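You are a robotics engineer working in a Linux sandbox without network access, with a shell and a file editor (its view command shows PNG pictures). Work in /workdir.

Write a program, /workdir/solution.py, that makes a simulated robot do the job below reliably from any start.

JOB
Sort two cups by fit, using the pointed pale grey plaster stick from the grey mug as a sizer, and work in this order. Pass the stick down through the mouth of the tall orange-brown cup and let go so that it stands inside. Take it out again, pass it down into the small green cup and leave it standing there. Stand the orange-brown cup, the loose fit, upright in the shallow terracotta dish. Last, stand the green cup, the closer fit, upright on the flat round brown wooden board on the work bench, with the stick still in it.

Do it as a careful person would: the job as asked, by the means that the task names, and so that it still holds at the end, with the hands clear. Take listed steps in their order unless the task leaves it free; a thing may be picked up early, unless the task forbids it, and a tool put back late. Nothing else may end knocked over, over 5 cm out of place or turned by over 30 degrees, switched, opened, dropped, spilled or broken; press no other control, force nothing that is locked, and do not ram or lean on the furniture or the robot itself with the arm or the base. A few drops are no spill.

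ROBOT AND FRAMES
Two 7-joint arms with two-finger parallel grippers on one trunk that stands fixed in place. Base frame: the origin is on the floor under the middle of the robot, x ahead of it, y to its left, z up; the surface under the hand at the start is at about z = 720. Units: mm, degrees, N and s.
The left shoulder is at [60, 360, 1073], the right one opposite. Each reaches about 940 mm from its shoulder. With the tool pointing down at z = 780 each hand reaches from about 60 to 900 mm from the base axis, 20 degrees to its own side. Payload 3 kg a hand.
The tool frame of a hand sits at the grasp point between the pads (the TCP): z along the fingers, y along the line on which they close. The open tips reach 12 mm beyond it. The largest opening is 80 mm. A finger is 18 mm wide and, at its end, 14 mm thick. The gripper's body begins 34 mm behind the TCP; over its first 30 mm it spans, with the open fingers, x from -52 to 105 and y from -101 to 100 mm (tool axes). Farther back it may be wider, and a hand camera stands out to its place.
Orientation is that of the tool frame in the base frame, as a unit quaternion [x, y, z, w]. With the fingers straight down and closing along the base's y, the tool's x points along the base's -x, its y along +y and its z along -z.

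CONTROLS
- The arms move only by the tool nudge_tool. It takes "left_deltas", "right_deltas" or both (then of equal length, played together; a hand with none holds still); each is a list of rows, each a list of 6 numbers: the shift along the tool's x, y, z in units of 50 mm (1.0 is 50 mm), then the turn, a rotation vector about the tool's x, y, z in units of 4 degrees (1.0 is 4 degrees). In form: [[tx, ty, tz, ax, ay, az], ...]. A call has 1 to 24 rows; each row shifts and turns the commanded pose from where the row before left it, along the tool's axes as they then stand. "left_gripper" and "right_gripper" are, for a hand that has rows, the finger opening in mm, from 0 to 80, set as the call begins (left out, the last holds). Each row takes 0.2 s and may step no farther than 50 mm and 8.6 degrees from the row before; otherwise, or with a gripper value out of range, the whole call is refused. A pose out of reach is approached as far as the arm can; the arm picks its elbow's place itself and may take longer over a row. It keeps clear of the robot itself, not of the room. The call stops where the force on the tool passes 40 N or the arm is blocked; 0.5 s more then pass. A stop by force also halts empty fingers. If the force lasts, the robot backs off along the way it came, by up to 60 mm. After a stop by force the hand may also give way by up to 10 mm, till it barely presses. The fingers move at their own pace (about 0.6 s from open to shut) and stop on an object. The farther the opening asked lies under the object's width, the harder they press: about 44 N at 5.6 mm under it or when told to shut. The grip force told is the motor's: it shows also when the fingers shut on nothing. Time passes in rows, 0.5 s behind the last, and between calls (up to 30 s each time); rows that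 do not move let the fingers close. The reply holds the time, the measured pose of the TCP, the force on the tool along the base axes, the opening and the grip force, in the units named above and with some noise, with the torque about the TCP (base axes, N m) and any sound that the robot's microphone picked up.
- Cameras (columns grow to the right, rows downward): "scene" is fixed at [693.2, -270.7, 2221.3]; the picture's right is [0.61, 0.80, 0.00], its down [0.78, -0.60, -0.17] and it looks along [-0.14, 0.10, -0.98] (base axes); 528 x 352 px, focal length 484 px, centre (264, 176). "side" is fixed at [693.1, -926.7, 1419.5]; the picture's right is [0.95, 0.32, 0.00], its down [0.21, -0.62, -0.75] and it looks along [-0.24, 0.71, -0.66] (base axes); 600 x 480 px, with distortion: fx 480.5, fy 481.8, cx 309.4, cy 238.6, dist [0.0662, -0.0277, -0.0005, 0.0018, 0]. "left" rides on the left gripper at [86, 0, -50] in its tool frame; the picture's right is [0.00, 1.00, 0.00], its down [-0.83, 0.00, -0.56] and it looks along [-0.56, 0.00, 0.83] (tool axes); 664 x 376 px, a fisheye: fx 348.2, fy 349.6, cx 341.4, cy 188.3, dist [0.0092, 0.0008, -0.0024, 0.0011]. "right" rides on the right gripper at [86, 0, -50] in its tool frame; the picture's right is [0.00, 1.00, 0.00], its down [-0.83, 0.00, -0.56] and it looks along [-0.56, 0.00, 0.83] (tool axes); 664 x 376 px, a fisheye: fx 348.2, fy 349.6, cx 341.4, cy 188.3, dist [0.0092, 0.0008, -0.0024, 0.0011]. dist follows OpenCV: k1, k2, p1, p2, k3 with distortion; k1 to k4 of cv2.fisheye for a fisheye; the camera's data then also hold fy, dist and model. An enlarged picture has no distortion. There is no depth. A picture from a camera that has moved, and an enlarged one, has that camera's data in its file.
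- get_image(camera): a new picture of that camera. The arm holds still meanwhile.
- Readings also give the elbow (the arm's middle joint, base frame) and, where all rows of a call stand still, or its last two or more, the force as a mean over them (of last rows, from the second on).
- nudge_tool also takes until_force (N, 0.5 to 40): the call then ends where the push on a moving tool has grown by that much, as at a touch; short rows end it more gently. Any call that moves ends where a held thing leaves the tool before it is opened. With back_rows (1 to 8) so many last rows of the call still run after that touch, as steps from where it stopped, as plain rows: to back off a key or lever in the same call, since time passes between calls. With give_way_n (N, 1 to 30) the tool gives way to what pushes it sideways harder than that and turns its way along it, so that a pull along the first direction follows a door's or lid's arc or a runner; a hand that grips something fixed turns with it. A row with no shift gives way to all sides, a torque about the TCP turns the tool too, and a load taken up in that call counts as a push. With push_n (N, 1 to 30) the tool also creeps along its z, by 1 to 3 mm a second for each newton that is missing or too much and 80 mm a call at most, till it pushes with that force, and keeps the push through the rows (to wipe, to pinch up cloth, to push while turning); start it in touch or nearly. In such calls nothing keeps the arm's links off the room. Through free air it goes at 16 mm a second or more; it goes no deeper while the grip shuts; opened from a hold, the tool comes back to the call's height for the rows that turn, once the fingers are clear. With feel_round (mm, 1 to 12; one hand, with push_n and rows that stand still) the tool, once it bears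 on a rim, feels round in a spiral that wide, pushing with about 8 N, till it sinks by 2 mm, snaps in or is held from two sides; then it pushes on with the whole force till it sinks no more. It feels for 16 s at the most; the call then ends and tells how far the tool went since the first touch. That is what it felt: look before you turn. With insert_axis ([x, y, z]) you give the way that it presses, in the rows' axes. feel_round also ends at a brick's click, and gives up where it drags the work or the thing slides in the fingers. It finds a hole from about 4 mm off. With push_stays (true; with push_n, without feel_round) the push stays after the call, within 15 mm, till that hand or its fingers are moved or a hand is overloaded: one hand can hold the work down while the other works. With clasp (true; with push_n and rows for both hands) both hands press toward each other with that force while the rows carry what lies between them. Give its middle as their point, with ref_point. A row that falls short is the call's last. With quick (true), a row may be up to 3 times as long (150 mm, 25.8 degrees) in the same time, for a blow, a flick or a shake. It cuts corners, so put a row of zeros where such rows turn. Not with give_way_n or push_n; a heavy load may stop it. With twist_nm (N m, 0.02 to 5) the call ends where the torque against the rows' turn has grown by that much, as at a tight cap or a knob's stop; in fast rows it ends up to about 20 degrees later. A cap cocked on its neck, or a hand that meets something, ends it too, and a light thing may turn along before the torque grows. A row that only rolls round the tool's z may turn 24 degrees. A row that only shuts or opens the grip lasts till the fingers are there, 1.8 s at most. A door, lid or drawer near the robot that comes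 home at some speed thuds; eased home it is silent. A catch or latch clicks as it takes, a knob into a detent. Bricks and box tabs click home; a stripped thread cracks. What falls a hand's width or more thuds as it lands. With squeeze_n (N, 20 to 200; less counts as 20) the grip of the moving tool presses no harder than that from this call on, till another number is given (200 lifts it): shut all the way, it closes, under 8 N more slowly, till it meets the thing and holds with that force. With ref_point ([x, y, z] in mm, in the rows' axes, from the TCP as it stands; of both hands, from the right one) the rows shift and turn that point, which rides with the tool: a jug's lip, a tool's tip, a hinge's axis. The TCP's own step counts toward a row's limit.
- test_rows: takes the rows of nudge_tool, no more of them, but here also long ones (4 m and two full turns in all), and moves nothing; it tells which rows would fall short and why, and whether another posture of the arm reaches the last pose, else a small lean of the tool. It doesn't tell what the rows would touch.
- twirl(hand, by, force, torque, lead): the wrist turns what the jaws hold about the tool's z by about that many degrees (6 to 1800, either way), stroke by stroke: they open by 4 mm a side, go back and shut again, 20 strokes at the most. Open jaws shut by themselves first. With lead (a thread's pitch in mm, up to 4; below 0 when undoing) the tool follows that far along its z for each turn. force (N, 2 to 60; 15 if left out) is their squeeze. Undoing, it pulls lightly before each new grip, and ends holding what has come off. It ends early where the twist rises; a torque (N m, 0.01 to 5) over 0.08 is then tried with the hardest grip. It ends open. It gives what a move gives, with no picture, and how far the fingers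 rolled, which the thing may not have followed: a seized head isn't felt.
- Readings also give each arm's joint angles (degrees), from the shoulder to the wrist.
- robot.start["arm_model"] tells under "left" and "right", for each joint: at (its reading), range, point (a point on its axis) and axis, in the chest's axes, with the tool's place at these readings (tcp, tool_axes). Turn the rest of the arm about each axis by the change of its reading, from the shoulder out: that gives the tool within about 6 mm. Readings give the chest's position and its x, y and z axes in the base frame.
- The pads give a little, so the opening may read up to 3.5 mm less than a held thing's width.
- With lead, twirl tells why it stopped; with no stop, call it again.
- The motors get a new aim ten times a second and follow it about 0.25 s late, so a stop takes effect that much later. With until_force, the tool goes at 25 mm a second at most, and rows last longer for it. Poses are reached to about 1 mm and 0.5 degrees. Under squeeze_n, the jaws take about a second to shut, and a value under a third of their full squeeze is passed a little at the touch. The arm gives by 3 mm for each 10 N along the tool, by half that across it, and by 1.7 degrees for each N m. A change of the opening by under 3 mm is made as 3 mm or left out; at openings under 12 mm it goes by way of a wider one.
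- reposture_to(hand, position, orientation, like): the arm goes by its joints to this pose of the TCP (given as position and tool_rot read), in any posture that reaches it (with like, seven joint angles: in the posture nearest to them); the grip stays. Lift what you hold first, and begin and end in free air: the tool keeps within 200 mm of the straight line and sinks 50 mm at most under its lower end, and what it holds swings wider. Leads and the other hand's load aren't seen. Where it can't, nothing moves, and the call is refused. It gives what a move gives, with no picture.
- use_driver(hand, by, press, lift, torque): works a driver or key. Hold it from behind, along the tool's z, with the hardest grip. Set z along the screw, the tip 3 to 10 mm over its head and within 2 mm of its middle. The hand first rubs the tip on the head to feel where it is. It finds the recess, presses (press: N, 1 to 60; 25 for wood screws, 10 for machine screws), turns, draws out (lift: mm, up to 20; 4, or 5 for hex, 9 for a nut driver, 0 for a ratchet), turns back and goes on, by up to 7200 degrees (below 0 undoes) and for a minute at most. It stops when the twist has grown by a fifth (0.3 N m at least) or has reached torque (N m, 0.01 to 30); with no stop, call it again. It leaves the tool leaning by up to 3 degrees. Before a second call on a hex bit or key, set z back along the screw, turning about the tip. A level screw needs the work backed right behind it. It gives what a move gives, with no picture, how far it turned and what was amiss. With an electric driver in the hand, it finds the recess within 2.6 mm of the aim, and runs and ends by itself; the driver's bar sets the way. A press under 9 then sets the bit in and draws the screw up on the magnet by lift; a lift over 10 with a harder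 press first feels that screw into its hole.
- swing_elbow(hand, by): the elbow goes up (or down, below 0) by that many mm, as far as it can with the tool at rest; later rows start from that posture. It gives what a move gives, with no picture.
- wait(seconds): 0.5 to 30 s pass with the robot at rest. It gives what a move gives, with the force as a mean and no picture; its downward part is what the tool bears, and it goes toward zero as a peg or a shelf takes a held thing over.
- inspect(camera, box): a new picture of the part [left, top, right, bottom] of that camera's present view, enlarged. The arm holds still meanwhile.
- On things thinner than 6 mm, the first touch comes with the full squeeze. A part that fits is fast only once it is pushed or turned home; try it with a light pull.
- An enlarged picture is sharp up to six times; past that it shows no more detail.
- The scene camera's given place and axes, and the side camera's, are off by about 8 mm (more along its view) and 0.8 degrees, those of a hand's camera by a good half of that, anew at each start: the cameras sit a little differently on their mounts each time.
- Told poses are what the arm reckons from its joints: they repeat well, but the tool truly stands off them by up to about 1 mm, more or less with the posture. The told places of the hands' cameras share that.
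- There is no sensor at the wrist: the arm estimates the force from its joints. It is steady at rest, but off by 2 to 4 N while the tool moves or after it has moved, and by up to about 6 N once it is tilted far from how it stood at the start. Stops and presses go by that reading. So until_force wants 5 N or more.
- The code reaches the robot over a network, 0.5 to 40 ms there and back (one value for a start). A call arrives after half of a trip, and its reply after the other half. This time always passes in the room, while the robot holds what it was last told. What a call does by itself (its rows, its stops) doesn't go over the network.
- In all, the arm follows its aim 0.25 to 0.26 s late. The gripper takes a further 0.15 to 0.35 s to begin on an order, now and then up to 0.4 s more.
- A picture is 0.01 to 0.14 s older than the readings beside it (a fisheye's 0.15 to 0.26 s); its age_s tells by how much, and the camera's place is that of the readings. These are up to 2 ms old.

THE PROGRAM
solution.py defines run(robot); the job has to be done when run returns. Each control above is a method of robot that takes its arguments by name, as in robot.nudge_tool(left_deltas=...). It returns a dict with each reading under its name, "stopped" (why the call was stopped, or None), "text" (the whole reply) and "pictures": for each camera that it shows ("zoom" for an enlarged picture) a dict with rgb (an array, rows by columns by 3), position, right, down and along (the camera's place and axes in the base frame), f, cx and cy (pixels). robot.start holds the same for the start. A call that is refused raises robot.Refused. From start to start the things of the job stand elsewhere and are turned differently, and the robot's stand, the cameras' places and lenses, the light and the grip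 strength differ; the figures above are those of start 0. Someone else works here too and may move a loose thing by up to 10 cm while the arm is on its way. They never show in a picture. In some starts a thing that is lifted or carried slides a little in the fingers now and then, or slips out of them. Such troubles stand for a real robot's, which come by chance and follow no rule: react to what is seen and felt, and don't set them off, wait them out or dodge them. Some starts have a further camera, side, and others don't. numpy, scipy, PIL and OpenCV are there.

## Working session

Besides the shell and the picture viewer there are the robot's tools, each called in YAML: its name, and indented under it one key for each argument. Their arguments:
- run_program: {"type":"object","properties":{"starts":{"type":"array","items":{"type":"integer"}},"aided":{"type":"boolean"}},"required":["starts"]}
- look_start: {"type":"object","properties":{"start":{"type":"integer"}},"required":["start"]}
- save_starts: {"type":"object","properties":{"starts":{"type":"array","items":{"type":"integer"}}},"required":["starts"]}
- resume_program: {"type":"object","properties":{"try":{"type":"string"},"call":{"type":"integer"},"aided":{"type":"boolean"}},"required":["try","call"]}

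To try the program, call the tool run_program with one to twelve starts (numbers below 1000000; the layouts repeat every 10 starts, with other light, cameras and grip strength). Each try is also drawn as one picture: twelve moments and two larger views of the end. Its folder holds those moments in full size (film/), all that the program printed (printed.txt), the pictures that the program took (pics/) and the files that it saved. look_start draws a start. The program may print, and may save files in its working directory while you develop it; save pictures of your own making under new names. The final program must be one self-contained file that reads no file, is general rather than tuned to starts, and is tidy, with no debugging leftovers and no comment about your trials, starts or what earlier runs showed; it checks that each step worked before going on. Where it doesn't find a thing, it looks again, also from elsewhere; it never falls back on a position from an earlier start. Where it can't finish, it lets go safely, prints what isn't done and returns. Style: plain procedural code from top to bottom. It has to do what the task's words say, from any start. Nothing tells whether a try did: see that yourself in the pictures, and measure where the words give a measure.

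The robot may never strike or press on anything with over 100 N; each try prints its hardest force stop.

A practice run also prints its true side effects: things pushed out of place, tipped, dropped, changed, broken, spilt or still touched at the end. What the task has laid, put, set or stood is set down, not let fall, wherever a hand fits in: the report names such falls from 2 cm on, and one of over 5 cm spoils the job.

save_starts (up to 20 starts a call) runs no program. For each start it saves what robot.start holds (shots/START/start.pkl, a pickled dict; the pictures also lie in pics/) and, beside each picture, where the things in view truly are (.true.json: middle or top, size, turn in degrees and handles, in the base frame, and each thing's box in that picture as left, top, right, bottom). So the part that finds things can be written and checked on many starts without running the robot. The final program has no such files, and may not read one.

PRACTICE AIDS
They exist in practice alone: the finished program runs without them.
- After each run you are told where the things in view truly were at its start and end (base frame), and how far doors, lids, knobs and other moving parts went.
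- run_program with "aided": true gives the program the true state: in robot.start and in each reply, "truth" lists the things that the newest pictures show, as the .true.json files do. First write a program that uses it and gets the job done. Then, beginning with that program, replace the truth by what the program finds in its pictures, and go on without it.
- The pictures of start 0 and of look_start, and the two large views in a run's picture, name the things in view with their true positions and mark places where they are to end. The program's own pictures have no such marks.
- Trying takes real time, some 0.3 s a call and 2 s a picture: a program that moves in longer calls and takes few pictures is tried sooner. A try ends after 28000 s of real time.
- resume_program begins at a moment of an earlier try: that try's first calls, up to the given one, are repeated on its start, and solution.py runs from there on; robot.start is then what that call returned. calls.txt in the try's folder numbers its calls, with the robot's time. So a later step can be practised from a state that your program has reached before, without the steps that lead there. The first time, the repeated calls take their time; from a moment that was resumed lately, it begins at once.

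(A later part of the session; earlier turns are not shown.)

```bash
cd /workdir; cat solution.py | tail -80; cat showlog.py mont.py show_truth.py colours.py; ls runs; ls shots/0 shots/0/pics; cat shots/0/pics/*scene*.true.json | head -120
```

```text
def pose(r,h): return np.array(r[h+'_position'],float), Rot.from_quat(r[h+'_tool_rot'])
DOWN=Rot.from_quat([0,1,0,0])
def ori(yaw=0,pitch=0):
    # pitch>0: fingers lean forward (towards +x at yaw 0)
    return Rot.from_euler('z',yaw,degrees=True)*Rot.from_euler('y',-pitch,degrees=True)*DOWN
def rows(p0,R0,p1,R1,step=40,turn=7):
    rv=(R0.inv()*R1).as_rotvec()
    n=int(max(1,np.ceil(np.linalg.norm(p1-p0)/step),np.ceil(np.degrees(np.linalg.norm(rv))/turn)))
    out=[]
    for i in range(n):
        Ri=R0*Rot.from_rotvec(rv*i/n)
        out.append([float(v) for v in np.r_[Ri.inv().apply((p1-p0)/n)/50,np.degrees(rv/n)/4]])
    return out
class S: last=None
V=True
def go(robot,h,p,R,step=40,grip=None,**kw):
    p0,R0=pose(S.last,h)
    rs=rows(p0,R0,np.array(p,float),R,step)
    for i in range(0,len(rs),24):
        a={h+'_deltas':rs[i:i+24]}
        if grip is not None: a[h+'_gripper']=grip
        S.last=robot.nudge_tool(**a,**kw)
        if S.last['stopped']: print('STOP',S.last['stopped'][:90]); break
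    q,Q=pose(S.last,h)
    if V: print('go',h,np.round(p,1),'->',q,'ang',round(np.degrees((Q.inv()*R).magnitude()),2),'F',S.last[h+'_contact_force'],'w',S.last[h+'_gripper_width'],S.last[h+'_grip_force'],'t',S.last['time_s'],list(S.last['pictures']))
    return S.last
def hold(robot,h,grip=None,n=1,**kw):
    a={h+'_deltas':[[0]*6]*n}
    if grip is not None: a[h+'_gripper']=grip
    S.last=robot.nudge_tool(**a,**kw)
    r=S.last
    if V: print('hold',h,r[h+'_position'],'F',r[h+'_contact_force'],'T',r[h+'_torque'],'w',r[h+'_gripper_width'],r[h+'_grip_force'],'t',r['time_s'],r['stopped'])
    return r
LOG=[]
def snap(robot,name,cam,box=None):
    r=robot.inspect(camera=cam,box=box) if box else robot.get_image(camera=cam)
    LOG.append((name,r,S.last)); pickle.dump(LOG,open('log.pkl','wb'))
    for t in r.get('truth',[]):
        if 'stopper' in t['name']: print('   ',name,t['centre'],'yaw',t['yaw'],'tilt',t['tilt'],t['foot_top_z'])
    return r
def run(robot):
    S.last=robot.start
    p,R=pose(S.last,'right')
    go(robot,'right',[p[0],p[1],880],R,grip=40)
    r=snap(robot,'a','right',[201,96,481,376])
    t=[t for t in r['truth'] if 'stopper' in t['name']][0]
    az=np.radians(102 if t['tilt']>25 else 90); tl=np.radians(t['tilt'])
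    a=np.array([np.cos(az)*np.sin(tl),np.sin(az)*np.sin(tl),np.cos(tl)])
    foot=np.array(t['centre'])-56*a
    s=(819.5-foot[2])/a[2]; g=foot+s*a; print('foot',foot,'s',s,g)
    R=ori(np.degrees(az))
    go(robot,'right',[g[0],g[1],880],R)
    go(robot,'right',g+[0,0,12],R,step=10);go(robot,'right',g+[0,0,12],R)
    hold(robot,'right',0,n=3,squeeze_n=20)
    snap(robot,'shut','right',[201,96,481,376])
    end=0 if t['tilt']<25 else 14
    for ang in np.linspace(t['tilt'],end,4)[1:]:
        tl=np.radians(ang); a=np.array([np.cos(az)*np.sin(tl),np.sin(az)*np.sin(tl),np.cos(tl)])
        go(robot,'right',foot+s*a+[0,0,12],R,step=3)
    snap(robot,'up','right',[201,96,481,376])
    if end:
        g=foot+s*a+[0,0,12]
        for d in (8,16,22):
            go(robot,'right',g-d*np.array([np.cos(az),np.sin(az),0]),R,step=3)
            snap(robot,'lev','right',[201,96,481,376])
        go(robot,'right',[513,-188,g[2]],R,step=3)
        snap(robot,'back','right',[201,96,481,376])
    hold(robot,'right',22,n=4)
    snap(robot,'open','right',[201,96,481,376])
    r=hold(robot,'right',32,n=4)
    r=snap(robot,'open','right',[201,96,481,376])
    t=[t for t in r['truth'] if 'stopper' in t['name']][0]
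    if t['tilt']<2:
        x,y,_=t['centre']
        for tips in (812,817,822):
            go(robot,'right',[x,y,tips+12],R,step=5)
            hold(robot,'right',0,n=3,squeeze_n=20)
            go(robot,'right',[x,y,tips+16],R,step=2); hold(robot,'right',n=12)
            snap(robot,'lift','right',[201,96,481,376])
            go(robot,'right',[x,y,tips+12],R,step=2); hold(robot,'right',30,n=4)
import pickle,cv2,numpy as np,sys
log=pickle.load(open(sys.argv[1]+'/log.pkl','rb'))
ims=[];S=int(sys.argv[2]) if len(sys.argv)>2 else 500
for n,r,*_ in log:
    if len(sys.argv)>3 and n not in sys.argv[3:]: continue
    for c,p in r['pictures'].items():
        a=p['rgb'][:,:,::-1]; k=S/max(a.shape[:2]); a=cv2.resize(a,None,fx=k,fy=k,interpolation=cv2.INTER_AREA)
        im=np.zeros((S,S,3),np.uint8); im[:a.shape[0],:a.shape[1]]=a[:S,:S]
        cv2.putText(im,n,(5,20),0,0.7,(0,255,255),2); ims.append(im)
C=min(len(ims),1600//S)
while len(ims)%C: ims.append(ims[0]*0)
cv2.imwrite('view/a.png',np.vstack([np.hstack(ims[i:i+C]) for i in range(0,len(ims),C)]))
import pickle,sys,numpy as np,cv2
cam=sys.argv[1]; out=sys.argv[2]; cols=int(sys.argv[3]); ims=[]
for n in map(int,sys.argv[4:]):
    s=pickle.load(open(f'shots/{n}/start.pkl','rb'))
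    if cam not in s['pictures']: continue
    im=s['pictures'][cam]['rgb'][:,:,::-1].copy()
    cv2.putText(im,str(n),(5,20),0,0.7,(0,255,255),2); ims.append(im)
H=max(i.shape[0] for i in ims);W=max(i.shape[1] for i in ims)
rows=(len(ims)+cols-1)//cols
M=np.zeros((rows*H,cols*W,3),np.uint8)
for k,i in enumerate(ims): M[k//cols*H:k//cols*H+i.shape[0],k%cols*W:k%cols*W+i.shape[1]]=i
cv2.imwrite(out,M)
import json,glob,pickle,sys
for n in map(int,sys.argv[1:]):
    s=pickle.load(open(f'shots/{n}/start.pkl','rb'))
    th={}
    for f in glob.glob(f'shots/{n}/pics/*.true.json'):
        for t in json.load(open(f))['things']: th[t['name']]=t
    print('==',n,list(s['pictures']),s['left_position'],s['right_position'],s['chest position'], s['pictures']['scene']['position'], s['pictures']['scene']['f'], s['pictures']['left']['f'])
    for k in sorted(th):
        t=th[k]
        if n>=10 and not any(w in k for w in ('cup','stopper','mug','dish','bat')): continue
        print('  ',k,t['centre'],t.get('size'),t.get('yaw'),t.get('tilt'),t.get('foot_top_z'),t.get('handles',''))
import pickle,json,glob,numpy as np,cv2
from geo import *
def feats(rgb):
    L=np.log(cv2.GaussianBlur(rgb.astype(np.float32),(0,0),1.0)+8)
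    S=L[:260:4,100:-100:4].reshape(-1,3); grey=S[np.ptp(S,axis=1)<0.35]; m=np.median(grey,0)
    L=L-m
    return np.stack([L.mean(-1),L[...,0]-L[...,2],L[...,1]-L[...,0]],-1),np.exp(m)-8
out={}
for n in range(20):
    s=pickle.load(open(f'shots/{n}/start.pkl','rb')); th={}
    for f in glob.glob(f'shots/{n}/pics/*.true.json'):
        for t in json.load(open(f))['things']: th[t['name']]=np.array(t['centre'])
    st=th['plaster stopper']; th['sponge']=st+[200,10,-40]; th['rib']=st+[193,-99,-57]; th['lump']=st+[320,151,-25]; th['table']=st+[100,-200,-62]; th['stickhead']=st+[0,0,22]
    for cam in ('left','right'):
        p=s['pictures'][cam]; F,m=feats(p['rgb']); c=cam_of(p)
        if cam=='right': print(n,np.round(m),end=' ')
        for k,r,dz in (('brown bisque cup',27,10),('green cup',16,5),('terracotta dish',75,0),('round bat',75,4),('sponge',15,0),('rib',10,0),('lump',15,0),('stickhead',5,0),('table',70,0)):
            if k not in th: continue
            a=np.random.rand(300)*6.28; q=np.sqrt(np.random.rand(300))*r
            uv=proj(c,th[k]+np.c_[q*np.cos(a),q*np.sin(a),np.full(300,dz)]); ok=(uv[:,0]>0)&(uv[:,0]<663)&(uv[:,1]>0)&(uv[:,1]<260)
            if ok.sum()>150: out.setdefault(k,[]).append(F[uv[ok,1].astype(int),uv[ok,0].astype(int)])
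print()
for k,v in out.items():
    A=np.vstack(v); M=np.array([np.median(x,0) for x in v])
    print(f'{k:18s}',len(v),' | '.join(f"{nm} "+str(np.round(np.percentile(A[:,i],[2,10,50,90,98]),2))+f" med {M[:,i].min():.2f}..{M[:,i].max():.2f}" for i,nm in enumerate(('l','r-b','g-r'))))
002_start1
003_start1
004_start11
005_start11
006_start11
007_start11
008_start11
009_start1
010_start11
011_start11
012_start11
013_start11
shots/0:
pics
start.pkl

shots/0/pics:
000_left.json
000_left.png
000_left.true.json
000_right.json
000_right.png
000_right.true.json
000_scene.json
000_scene.png
000_scene.true.json
000_side.json
000_side.png
000_side.true.json
{"time_s": 0.0, "things": [{"name": "plaster stopper", "centre": [530.0, -100.0, 782.0], "size": [34.0, 34.0, 112.0], "yaw": -90.0, "tilt": 0, "foot_top_z": [726.0, 838.0], "box": [268, 176, 279, 187]}, {"name": "brown bisque cup", "centre": [483.0, -214.0, 769.0], "size": [78.0, 78.0, 98.0], "yaw": -173.0, "tilt": 0, "foot_top_z": [720.0, 818.0], "box": [219, 178, 247, 207]}, {"name": "green cup", "centre": [431.0, -9.0, 751.0], "size": [50.0, 50.0, 62.0], "yaw": -175.0, "tilt": 0, "foot_top_z": [720.0, 782.0], "box": [269, 131, 286, 151]}, {"name": "terracotta dish", "centre": [563.0, -469.0, 740.0], "size": [188.0, 188.0, 40.0], "yaw": 7.0, "tilt": 0, "foot_top_z": [720.0, 760.0], "box": [149, 235, 213, 300]}, {"name": "round bat", "centre": [573.0, 216.0, 724.0], "size": [190.0, 190.0, 9.0], "yaw": 97.0, "tilt": 0, "foot_top_z": [720.0, 729.0], "box": [330, 108, 390, 166]}, {"name": "water pail", "centre": [778.0, 308.0, 907.0], "size": [167.0, 167.0, 174.0], "yaw": -90.0, "tilt": 0, "foot_top_z": [820.0, 994.0], "box": [412, 118, 493, 187]}, {"name": "grey mug", "centre": [549.0, -100.0, 749.0], "size": [101.0, 62.0, 58.0],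 "yaw": 0.0, "tilt": 0, "foot_top_z": [720.0, 778.0], "handles": [[592.0, -100.0, 753.0]], "box": [263, 172, 287, 202]}, {"name": "small porcelain lump", "centre": [850.0, 51.0, 750.0], "corners": [[883.0, 75.0, 736.0], [827.0, 84.0, 737.0], [817.0, 27.0, 737.0], [873.0, 19.0, 736.0]], "top_z": 793.0, "box": [363, 225, 390, 252]}, {"name": "throwing sponge", "centre": [730.0, -90.0, 732.0], "corners": [[756.0, -116.0, 728.0], [756.0, -64.0, 729.0], [704.0, -63.0, 728.0], [704.0, -116.0, 728.0]], "top_z": 750.0, "box": [303, 222, 328, 247]}, {"name": "wooden modeling stick", "centre": [695.0, -490.0, 724.0], "size": [180.0, 7.0, 7.0], "yaw": -85.0, "tilt": 0, "foot_top_z": [720.0, 727.0], "box": [179, 286, 226, 329]}, {"name": "rubber kidney rib", "centre": [729.0, -332.0, 723.0], "size": [105.0, 51.0, 6.0], "yaw": -110.0, "tilt": 0, "foot_top_z": [720.0, 726.0], "box": [233, 271, 267, 293]}]}
```

View /workdir/start0/pics/000_side.png

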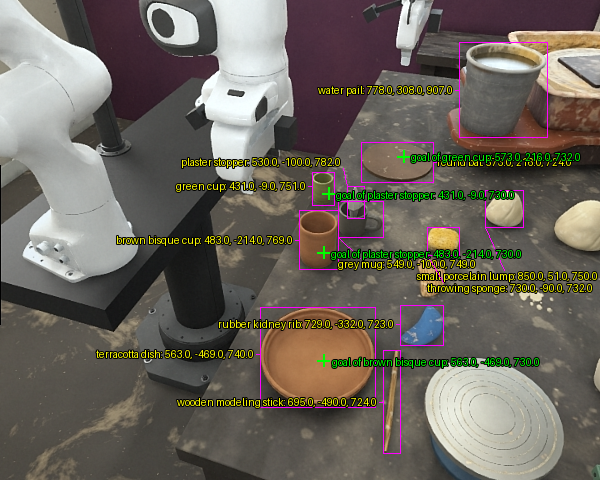

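```bash
cd /workdir; python mont.py scene view/a.png 3 0 1 2 3 4 5 6 7 8 9 10 11; python mont.py right view/b.png 3 0 1 2 3 4 5 6 7 8 9 10 11; python show_truth.py 10 11 12 13 14 15 16 17 18 19 | cut -c1-170
```

```text
== 10 ['scene', 'right', 'left', 'side'] [637.1, 173.7, 1115.9] [503.6, -350.4, 1117.3] [-0.0, 0.1, 1072.9] [ 643.  -221.4 1878. ] 348.3 348.2
   brown bisque cup [483.0, -214.0, 769.0] [78.0, 78.0, 98.0] -173.0 0 [720.0, 818.0] 
   green cup [431.0, -9.0, 751.0] [50.0, 50.0, 62.0] -175.0 0 [720.0, 782.0] 
   grey mug [549.0, -100.0, 749.0] [101.0, 62.0, 58.0] 0.0 0 [720.0, 778.0] [[592.0, -100.0, 753.0]]
   plaster stopper [530.0, -100.0, 782.0] [34.0, 34.0, 112.0] -90.0 0 [726.0, 838.0] 
   round bat [573.0, 216.0, 724.0] [190.0, 190.0, 9.0] 97.0 0 [720.0, 729.0] 
   terracotta dish [563.0, -469.0, 740.0] [188.0, 188.0, 40.0] 7.0 0 [720.0, 760.0] 
== 11 ['scene', 'right', 'left', 'side'] [550.9, 155.5, 1114.4] [549.4, -362.1, 1126.1] [-0.1, -0.1, 1073.0] [ 705.7   87.5 1857.8] 350.3 348.2
   brown bisque cup [513.0, -188.0, 769.0] [78.0, 78.0, 98.0] -178.0 0 [720.0, 818.0] 
   green cup [596.0, 62.0, 751.0] [50.0, 50.0, 62.0] -171.0 0 [720.0, 782.0] 
   grey mug [599.0, -50.0, 749.0] [101.0, 62.0, 58.0] 0.0 0 [720.0, 778.0] [[642.0, -50.0, 753.0]]
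   plaster stopper [580.0, -50.0, 782.0] [34.0, 34.0, 112.0] -90.0 0 [726.0, 838.0] 
   round bat [657.0, 201.0, 724.0] [190.0, 190.0, 9.0] -89.0 0 [720.0, 729.0] 
   terracotta dish [557.0, -526.0, 740.0] [188.0, 188.0, 40.0] -126.0 0 [720.0, 760.0] 
== 12 ['scene', 'right', 'left', 'side'] [660.4, 120.0, 1063.2] [444.3, -316.4, 1081.3] [-0.1, -0.1, 1072.9] [ 583.2 -233.3 1965.3] 483.6 348.2
   brown bisque cup [572.0, -296.0, 769.0] [78.0, 78.0, 98.0] -82.0 0 [720.0, 818.0] 
   green cup [642.0, -17.0, 751.0] [50.0, 50.0, 62.0] 141.0 0 [720.0, 782.0] 
   grey mug [649.0, -100.0, 749.0] [101.0, 62.0, 58.0] 0.0 0 [720.0, 778.0] [[692.0, -100.0, 753.0]]
   plaster stopper [630.0, -100.0, 782.0] [34.0, 34.0, 112.0] -90.0 0 [726.0, 838.0] 
   round bat [607.0, 241.0, 724.0] [190.0, 190.0, 9.0] -33.0 0 [720.0, 729.0] 
   terracotta dish [632.0, -578.0, 740.0] [188.0, 188.0, 40.0] 8.0 0 [720.0, 760.0] 
== 13 ['scene', 'right', 'left', 'side'] [606.8, 212.2, 1068.1] [466.3, -308.6, 1122.1] [0.0, -0.1, 1072.9] [ 668.8  127.9 1895.9] 346.3 348.2
   brown bisque cup [592.0, -197.0, 769.0] [78.0, 78.0, 98.0] -83.0 0 [720.0, 818.0] 
   green cup [480.0, 46.0, 751.0] [50.0, 50.0, 62.0] 80.0 0 [720.0, 782.0] 
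   grey mug [599.0, -50.0, 749.0] [101.0, 62.0, 58.0] 0.0 0 [720.0, 778.0] [[642.0, -50.0, 753.0]]
   plaster stopper [580.0, -50.0, 782.0] [34.0, 34.0, 112.0] -90.0 0 [726.0, 838.0] 
   round bat [635.0, 306.0, 724.0] [190.0, 190.0, 9.0] 83.0 0 [720.0, 729.0] 
   terracotta dish [562.0, -465.0, 740.0] [188.0, 188.0, 40.0] 155.0 0 [720.0, 760.0] 
== 14 ['scene', 'right', 'left', 'side'] [667.2, 133.4, 1069.5] [589.5, -343.2, 1073.1] [0.0, -0.0, 1072.8] [ 634.8  -35.6 1996.6] 411.2 348.2
   brown bisque cup [576.0, -262.0, 769.0] [78.0, 78.0, 98.0] 127.0 0 [720.0, 818.0] 
   green cup [666.0, 32.0, 751.0] [50.0, 50.0, 62.0] -10.0 0 [720.0, 782.0] 
   grey mug [649.0, -50.0, 749.0] [101.0, 62.0, 58.0] 0.0 0 [720.0, 778.0] [[692.0, -50.0, 753.0]]
   plaster stopper [630.0, -50.0, 782.0] [34.0, 34.0, 112.0] -90.0 0 [726.0, 838.0] 
   round bat [648.0, 338.0, 724.0] [190.0, 190.0, 9.0] 48.0 0 [720.0, 729.0] 
   terracotta dish [635.0, -521.0, 740.0] [188.0, 188.0, 40.0] -33.0 0 [720.0, 760.0] 
== 15 ['scene', 'right', 'left', 'side'] [645.5, 122.3, 1108.3] [444.9, -375.4, 1029.3] [0.1, -0.0, 1073.0] [ 664.9 -217.2 1853.1] 463.8 348.2
   brown bisque cup [561.0, -291.0, 769.0] [78.0, 78.0, 98.0] 41.0 0 [720.0, 818.0] 
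   green cup [500.0, -26.0, 751.0] [50.0, 50.0, 62.0] -94.0 0 [720.0, 782.0] 
   grey mug [599.0, -50.0, 749.0] [101.0, 62.0, 58.0] 0.0 0 [720.0, 778.0] [[642.0, -50.0, 753.0]]
   plaster stopper [580.0, -50.0, 782.0] [34.0, 34.0, 112.0] -90.0 0 [726.0, 838.0] 
   round bat [679.0, 167.0, 724.0] [190.0, 190.0, 9.0] 120.0 0 [720.0, 729.0] 
   terracotta dish [579.0, -472.0, 740.0] [188.0, 188.0, 40.0] 97.0 0 [720.0, 760.0] 
== 16 ['scene', 'right', 'left', 'side'] [564.2, 112.9, 1122.5] [456.5, -325.4, 1054.5] [0.1, 0.2, 1073.0] [ 849.3  -83.1 1889.9] 473.0 348.2
   brown bisque cup [624.0, -203.0, 769.0] [78.0, 78.0, 98.0] -77.0 0 [720.0, 818.0] 
   green cup [699.0, -4.0, 751.0] [50.0, 50.0, 62.0] 140.0 0 [720.0, 782.0] 
   grey mug [599.0, -50.0, 749.0] [101.0, 62.0, 58.0] 0.0 0 [720.0, 778.0] [[642.0, -50.0, 753.0]]
   plaster stopper [580.0, -50.0, 782.0] [34.0, 34.0, 112.0] -90.0 0 [726.0, 838.0] 
   round bat [612.0, 304.0, 724.0] [190.0, 190.0, 9.0] -30.0 0 [720.0, 729.0] 
   terracotta dish [601.0, -487.0, 740.0] [188.0, 188.0, 40.0] -3.0 0 [720.0, 760.0] 
== 17 ['scene', 'right', 'left', 'side'] [606.4, 156.4, 1074.3] [592.2, -272.5, 1125.6] [0.1, -0.1, 1072.9] [ 812.   -52.5 2255. ] 483.6 348.2
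   brown bisque cup [505.0, -209.0, 769.0] [78.0, 78.0, 98.0] -31.0 0 [720.0, 818.0] 
   green cup [612.0, 132.0, 751.0] [50.0, 50.0, 62.0] -48.0 0 [720.0, 782.0] 
   grey mug [599.0, 0.0, 749.0] [101.0, 62.0, 58.0] 0.0 0 [720.0, 778.0] [[642.0, 0.0, 753.0]]
   plaster stopper [580.0, 0.0, 782.0] [34.0, 34.0, 112.0] -90.0 0 [726.0, 838.0] 
   round bat [624.0, 337.0, 724.0] [190.0, 190.0, 9.0] 74.0 0 [720.0, 729.0] 
   terracotta dish [554.0, -420.0, 740.0] [188.0, 188.0, 40.0] -42.0 0 [720.0, 760.0] 
== 18 ['scene', 'right', 'left', 'side'] [518.9, 209.0, 1097.9] [538.5, -327.0, 1091.1] [0.0, 0.2, 1073.0] [ 528.7  326.2 1929. ] 295.3 348.2
   brown bisque cup [640.0, -188.0, 769.0] [78.0, 78.0, 98.0] 57.0 0 [720.0, 818.0] 
   green cup [688.0, 85.0, 751.0] [50.0, 50.0, 62.0] 108.0 0 [720.0, 782.0] 
   grey mug [599.0, -50.0, 749.0] [101.0, 62.0, 58.0] 0.0 0 [720.0, 778.0] [[642.0, -50.0, 753.0]]
   plaster stopper [580.0, -50.0, 782.0] [34.0, 34.0, 112.0] -90.0 0 [726.0, 838.0] 
   round bat [576.0, 473.0, 724.0] [190.0, 190.0, 9.0] -1.0 0 [720.0, 729.0] 
   terracotta dish [572.0, -425.0, 740.0] [188.0, 188.0, 40.0] 8.0 0 [720.0, 760.0] 
== 19 ['scene', 'right', 'left', 'side'] [572.5, 249.3, 1130.0] [611.1, -334.7, 1095.8] [-0.1, -0.0, 1073.0] [ 783.5  217.2 1861.2] 361.7 348.2
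   brown bisque cup [568.0, -162.0, 769.0] [78.0, 78.0, 98.0] 133.0 0 [720.0, 818.0] 
   green cup [558.0, 42.0, 751.0] [50.0, 50.0, 62.0] 61.0 0 [720.0, 782.0] 
   plaster stopper [630.0, -50.0, 782.0] [34.0, 34.0, 112.0] -90.0 0 [726.0, 838.0] 
   round bat [708.0, 380.0, 724.0] [190.0, 190.0, 9.0] -75.0 0 [720.0, 729.0] 
   terracotta dish [604.0, -347.0, 740.0] [188.0, 188.0, 40.0] -167.0 0 [720.0, 760.0] 
```

View /workdir/view/a.png

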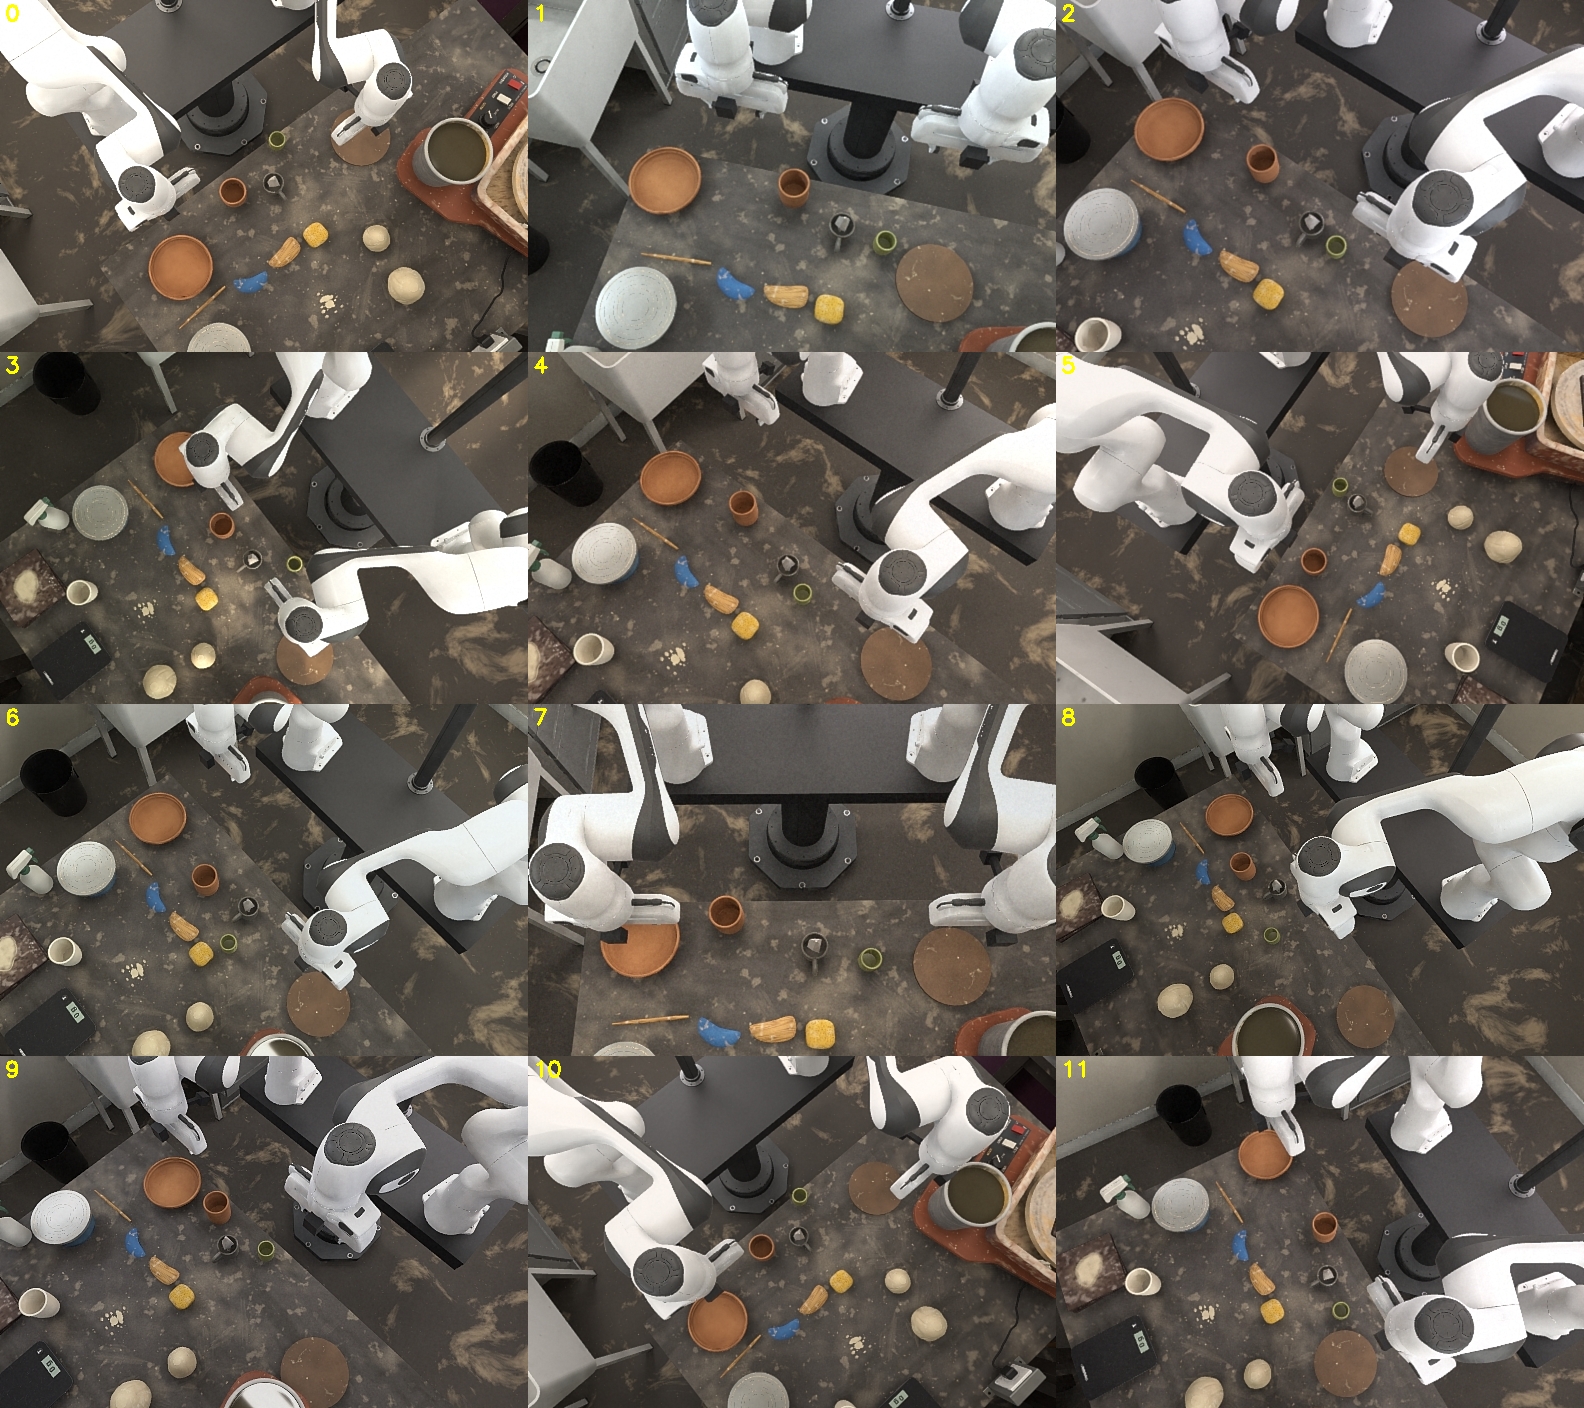

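View /workdir/view/b.png

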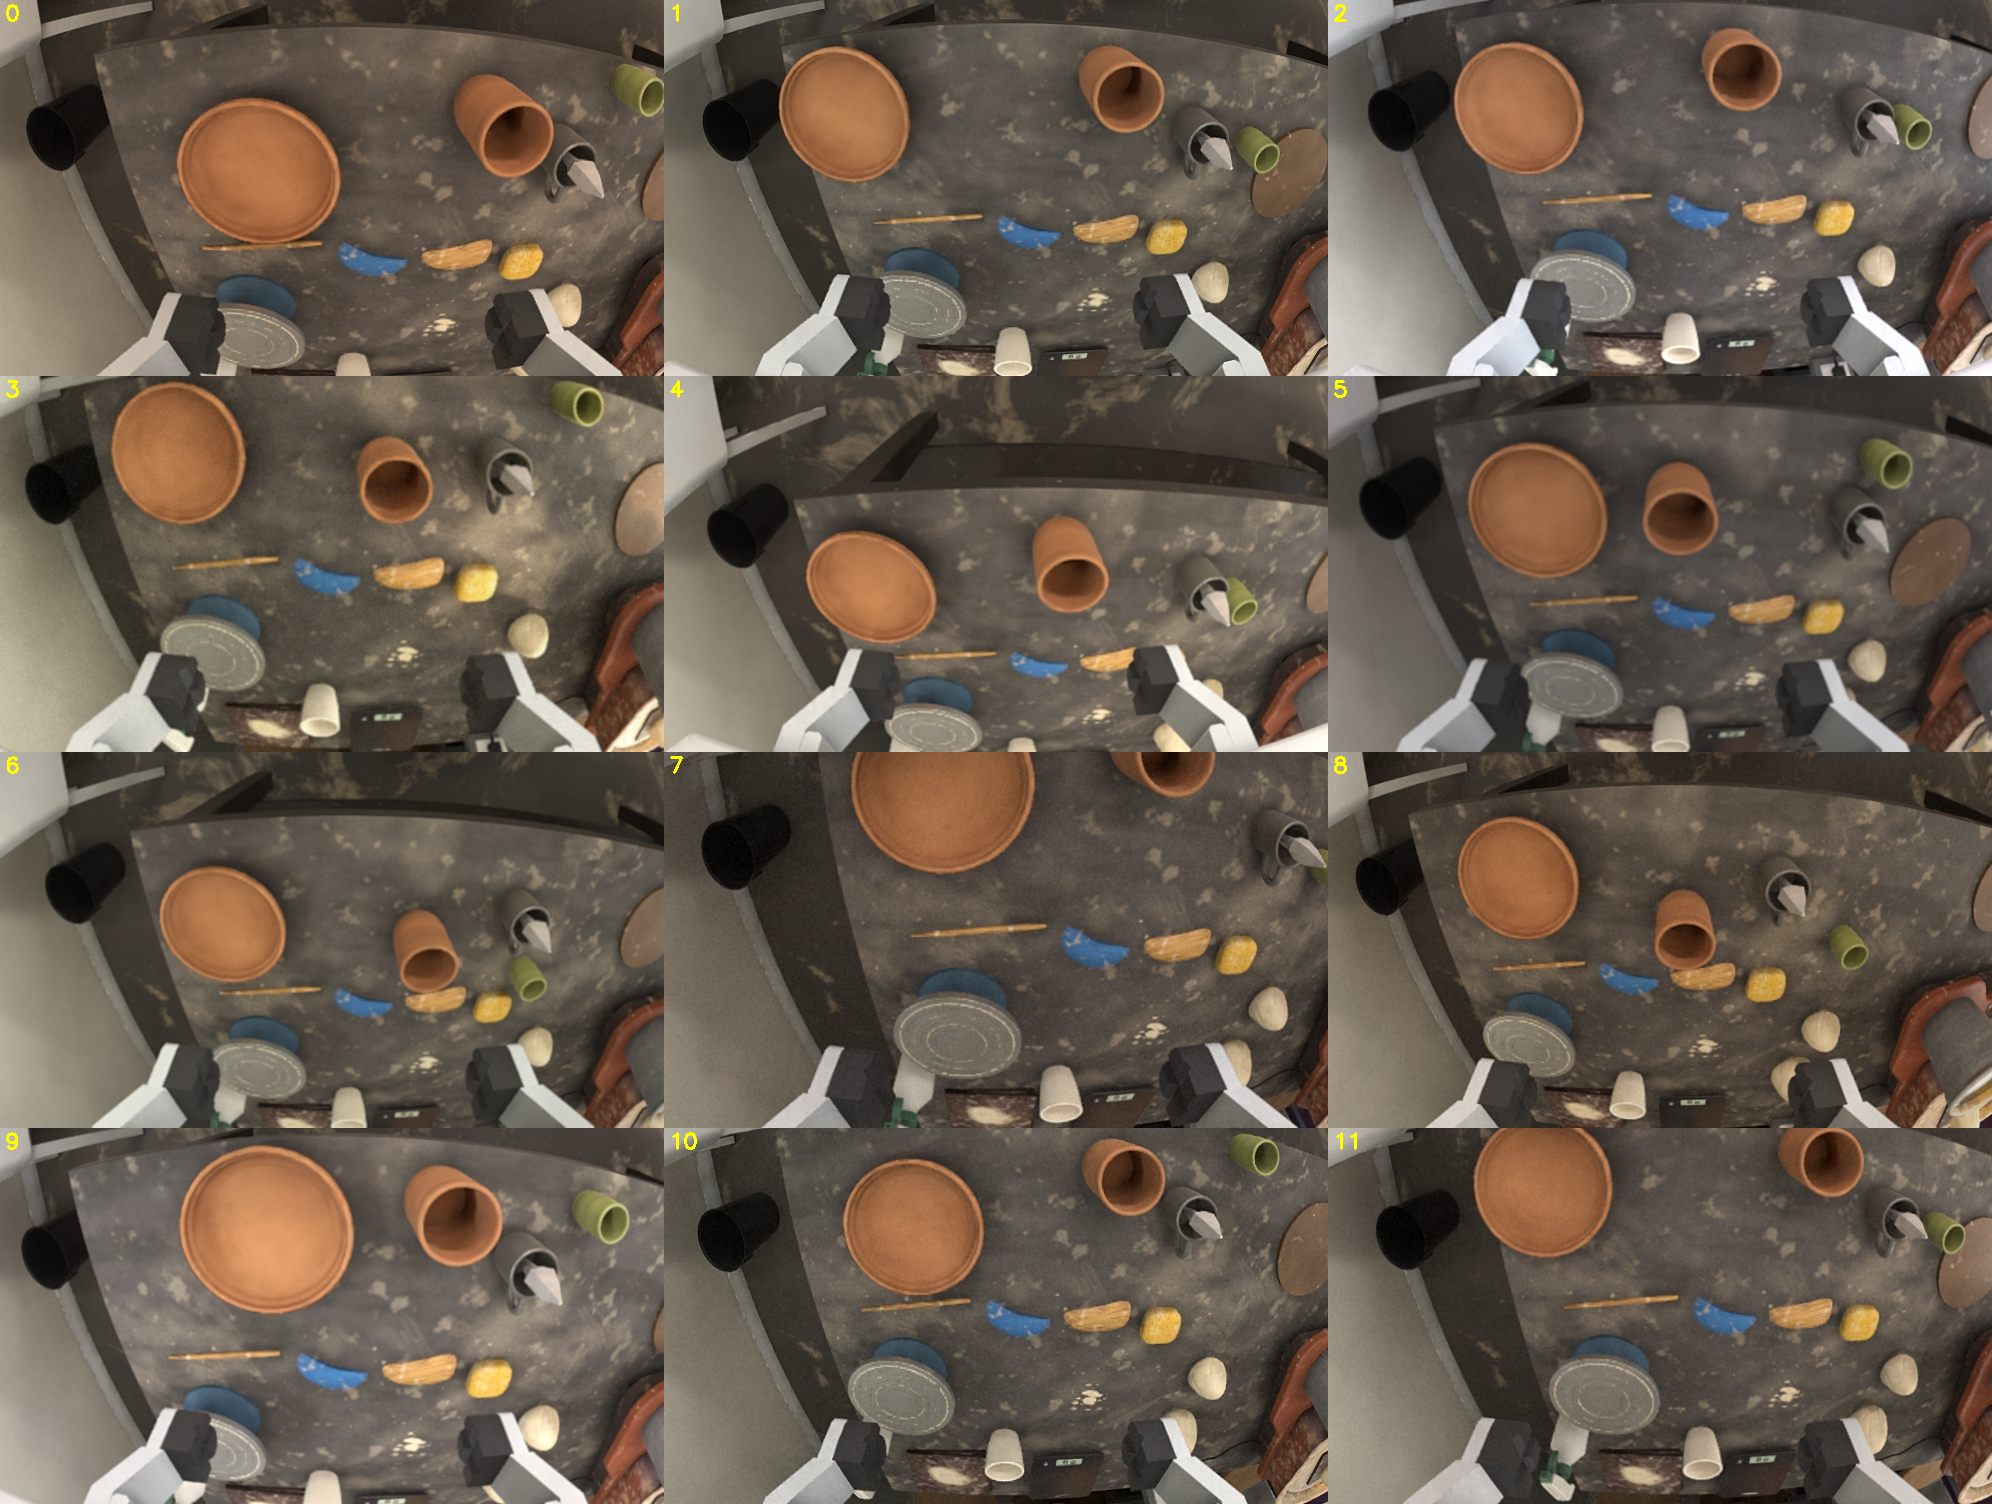

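```bash
cd /workdir; python - <<'E'
import pickle,glob
for f in sorted(glob.glob('runs/*/log.pkl')):
    log=pickle.load(open(f,'rb'))
    print(f,[(x[0],list(x[1]['pictures'])[0][0]) for x in log])
E
python showlog.py runs/004_start11 400
```

```text
runs/002_start1/log.pkl [('a', 'r'), ('az', 'z'), ('b', 'r'), ('c', 'r'), ('cz', 'z'), ('d', 'r'), ('dz', 'z'), ('e', 'r'), ('ez', 'z'), ('f', 'r'), ('fz', 'z'), ('side', 'z')]
runs/003_start1/log.pkl [('g', 'z'), ('l', 'z'), ('s', 'l'), ('s0', 'z'), ('s30', 'z'), ('s60', 'z'), ('s85', 'z'), ('s-30', 'z'), ('s-60', 'z')]
runs/004_start11/log.pkl [('g', 'z'), ('l', 'z'), ('s', 'l'), ('s0', 'z'), ('s30', 'z'), ('s60', 'z'), ('s85', 'z'), ('s-30', 'z'), ('s-60', 'z')]
runs/005_start11/log.pkl [('g', 'z'), ('over', 'z'), ('in', 'z'), ('rel', 'z'), ('up', 'z'), ('push-14', 'z'), ('push-10', 'z'), ('push-6', 'z'), ('push-2', 'z'), ('push3', 'z'), ('up', 'z')]
runs/006_start11/log.pkl [('g', 'z'), ('l', 'z'), ('l2', 'z'), ('l3', 'z'), ('in', 'z'), ('up', 'r'), ('pinch', 'r'), ('lift', 'r'), ('over', 'r'), ('set', 'r'), ('pre', 'l'), ('at', 'l'), ('shut', 'l'), ('side', 'z'), ('bat', 'l'), ('end', 'l')]
runs/008_start11/log.pkl [('s1', 'z'), ('s2', 'z'), ('s3', 'z'), ('s4', 'z'), ('e', 'z')]
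runs/009_start1/log.pkl [('fin80', 'r'), ('finz80', 'z'), ('fin50', 'r'), ('finz50', 'z'), ('fin20', 'r'), ('finz20', 'z'), ('finzl', 'z'), ('v0', 'r'), ('v1', 'r'), ('v2', 'r'), ('v3', 'r'), ('v4', 'r'), ('v5', 'r'), ('v6', 'r'), ('v7', 'r'), ('v8', 'r'), ('v9', 'r'), ('v10', 'r'), ('v11', 'r'), ('brown', 'z'), ('dish', 'z'), ('green', 'z')]
runs/010_start11/log.pkl [('a', 'z'), ('w65', 'z'), ('w50', 'z'), ('w40', 'z'), ('w31', 'z'), ('down', 'z'), ('shut', 'z'), ('l1', 'z'), ('l2', 'z')]
runs/011_start11/log.pkl [('a', 'z'), ('w65', 'z'), ('w50', 'z'), ('w40', 'z'), ('w31', 'z'), ('down', 'z'), ('shut', 'z'), ('l1', 'z'), ('l2', 'z')]
runs/012_start11/log.pkl [('a', 'z'), ('shut', 'z'), ('up', 'z'), ('open', 'z'), ('open', 'z'), ('lift', 'z'), ('lift', 'z'), ('lift', 'z')]
runs/013_start11/log.pkl [('a', 'z'), ('shut', 'z'), ('up', 'z'), ('lev', 'z'), ('lev', 'z'), ('lev', 'z'), ('back', 'z'), ('open', 'z'), ('open', 'z')]
```

View /workdir/view/a.png

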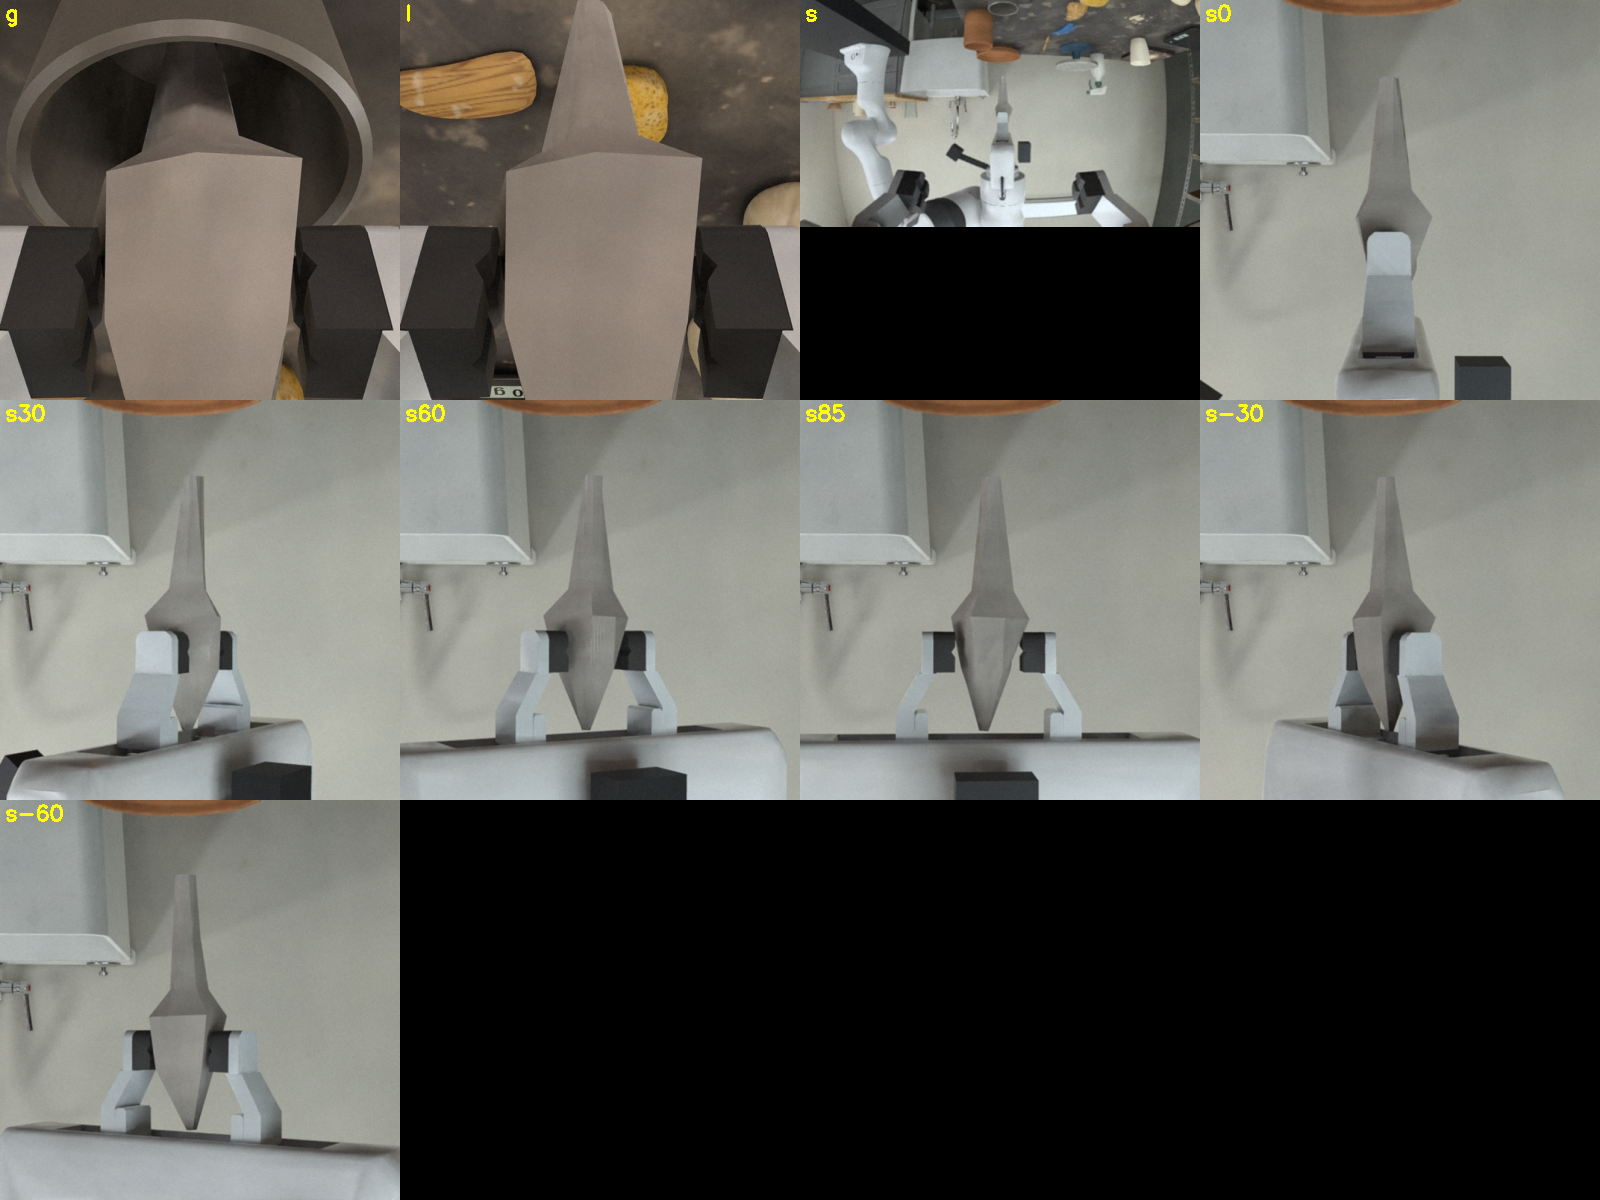

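```bash
cd /workdir; python showlog.py runs/006_start11 400; cp view/a.png view/b.png; python showlog.py runs/009_start1 400 v0 v1 v2 v3 v4 v5 v6 v7 v8 v9 v10 v11 brown dish green
```

```text
(no output)
```

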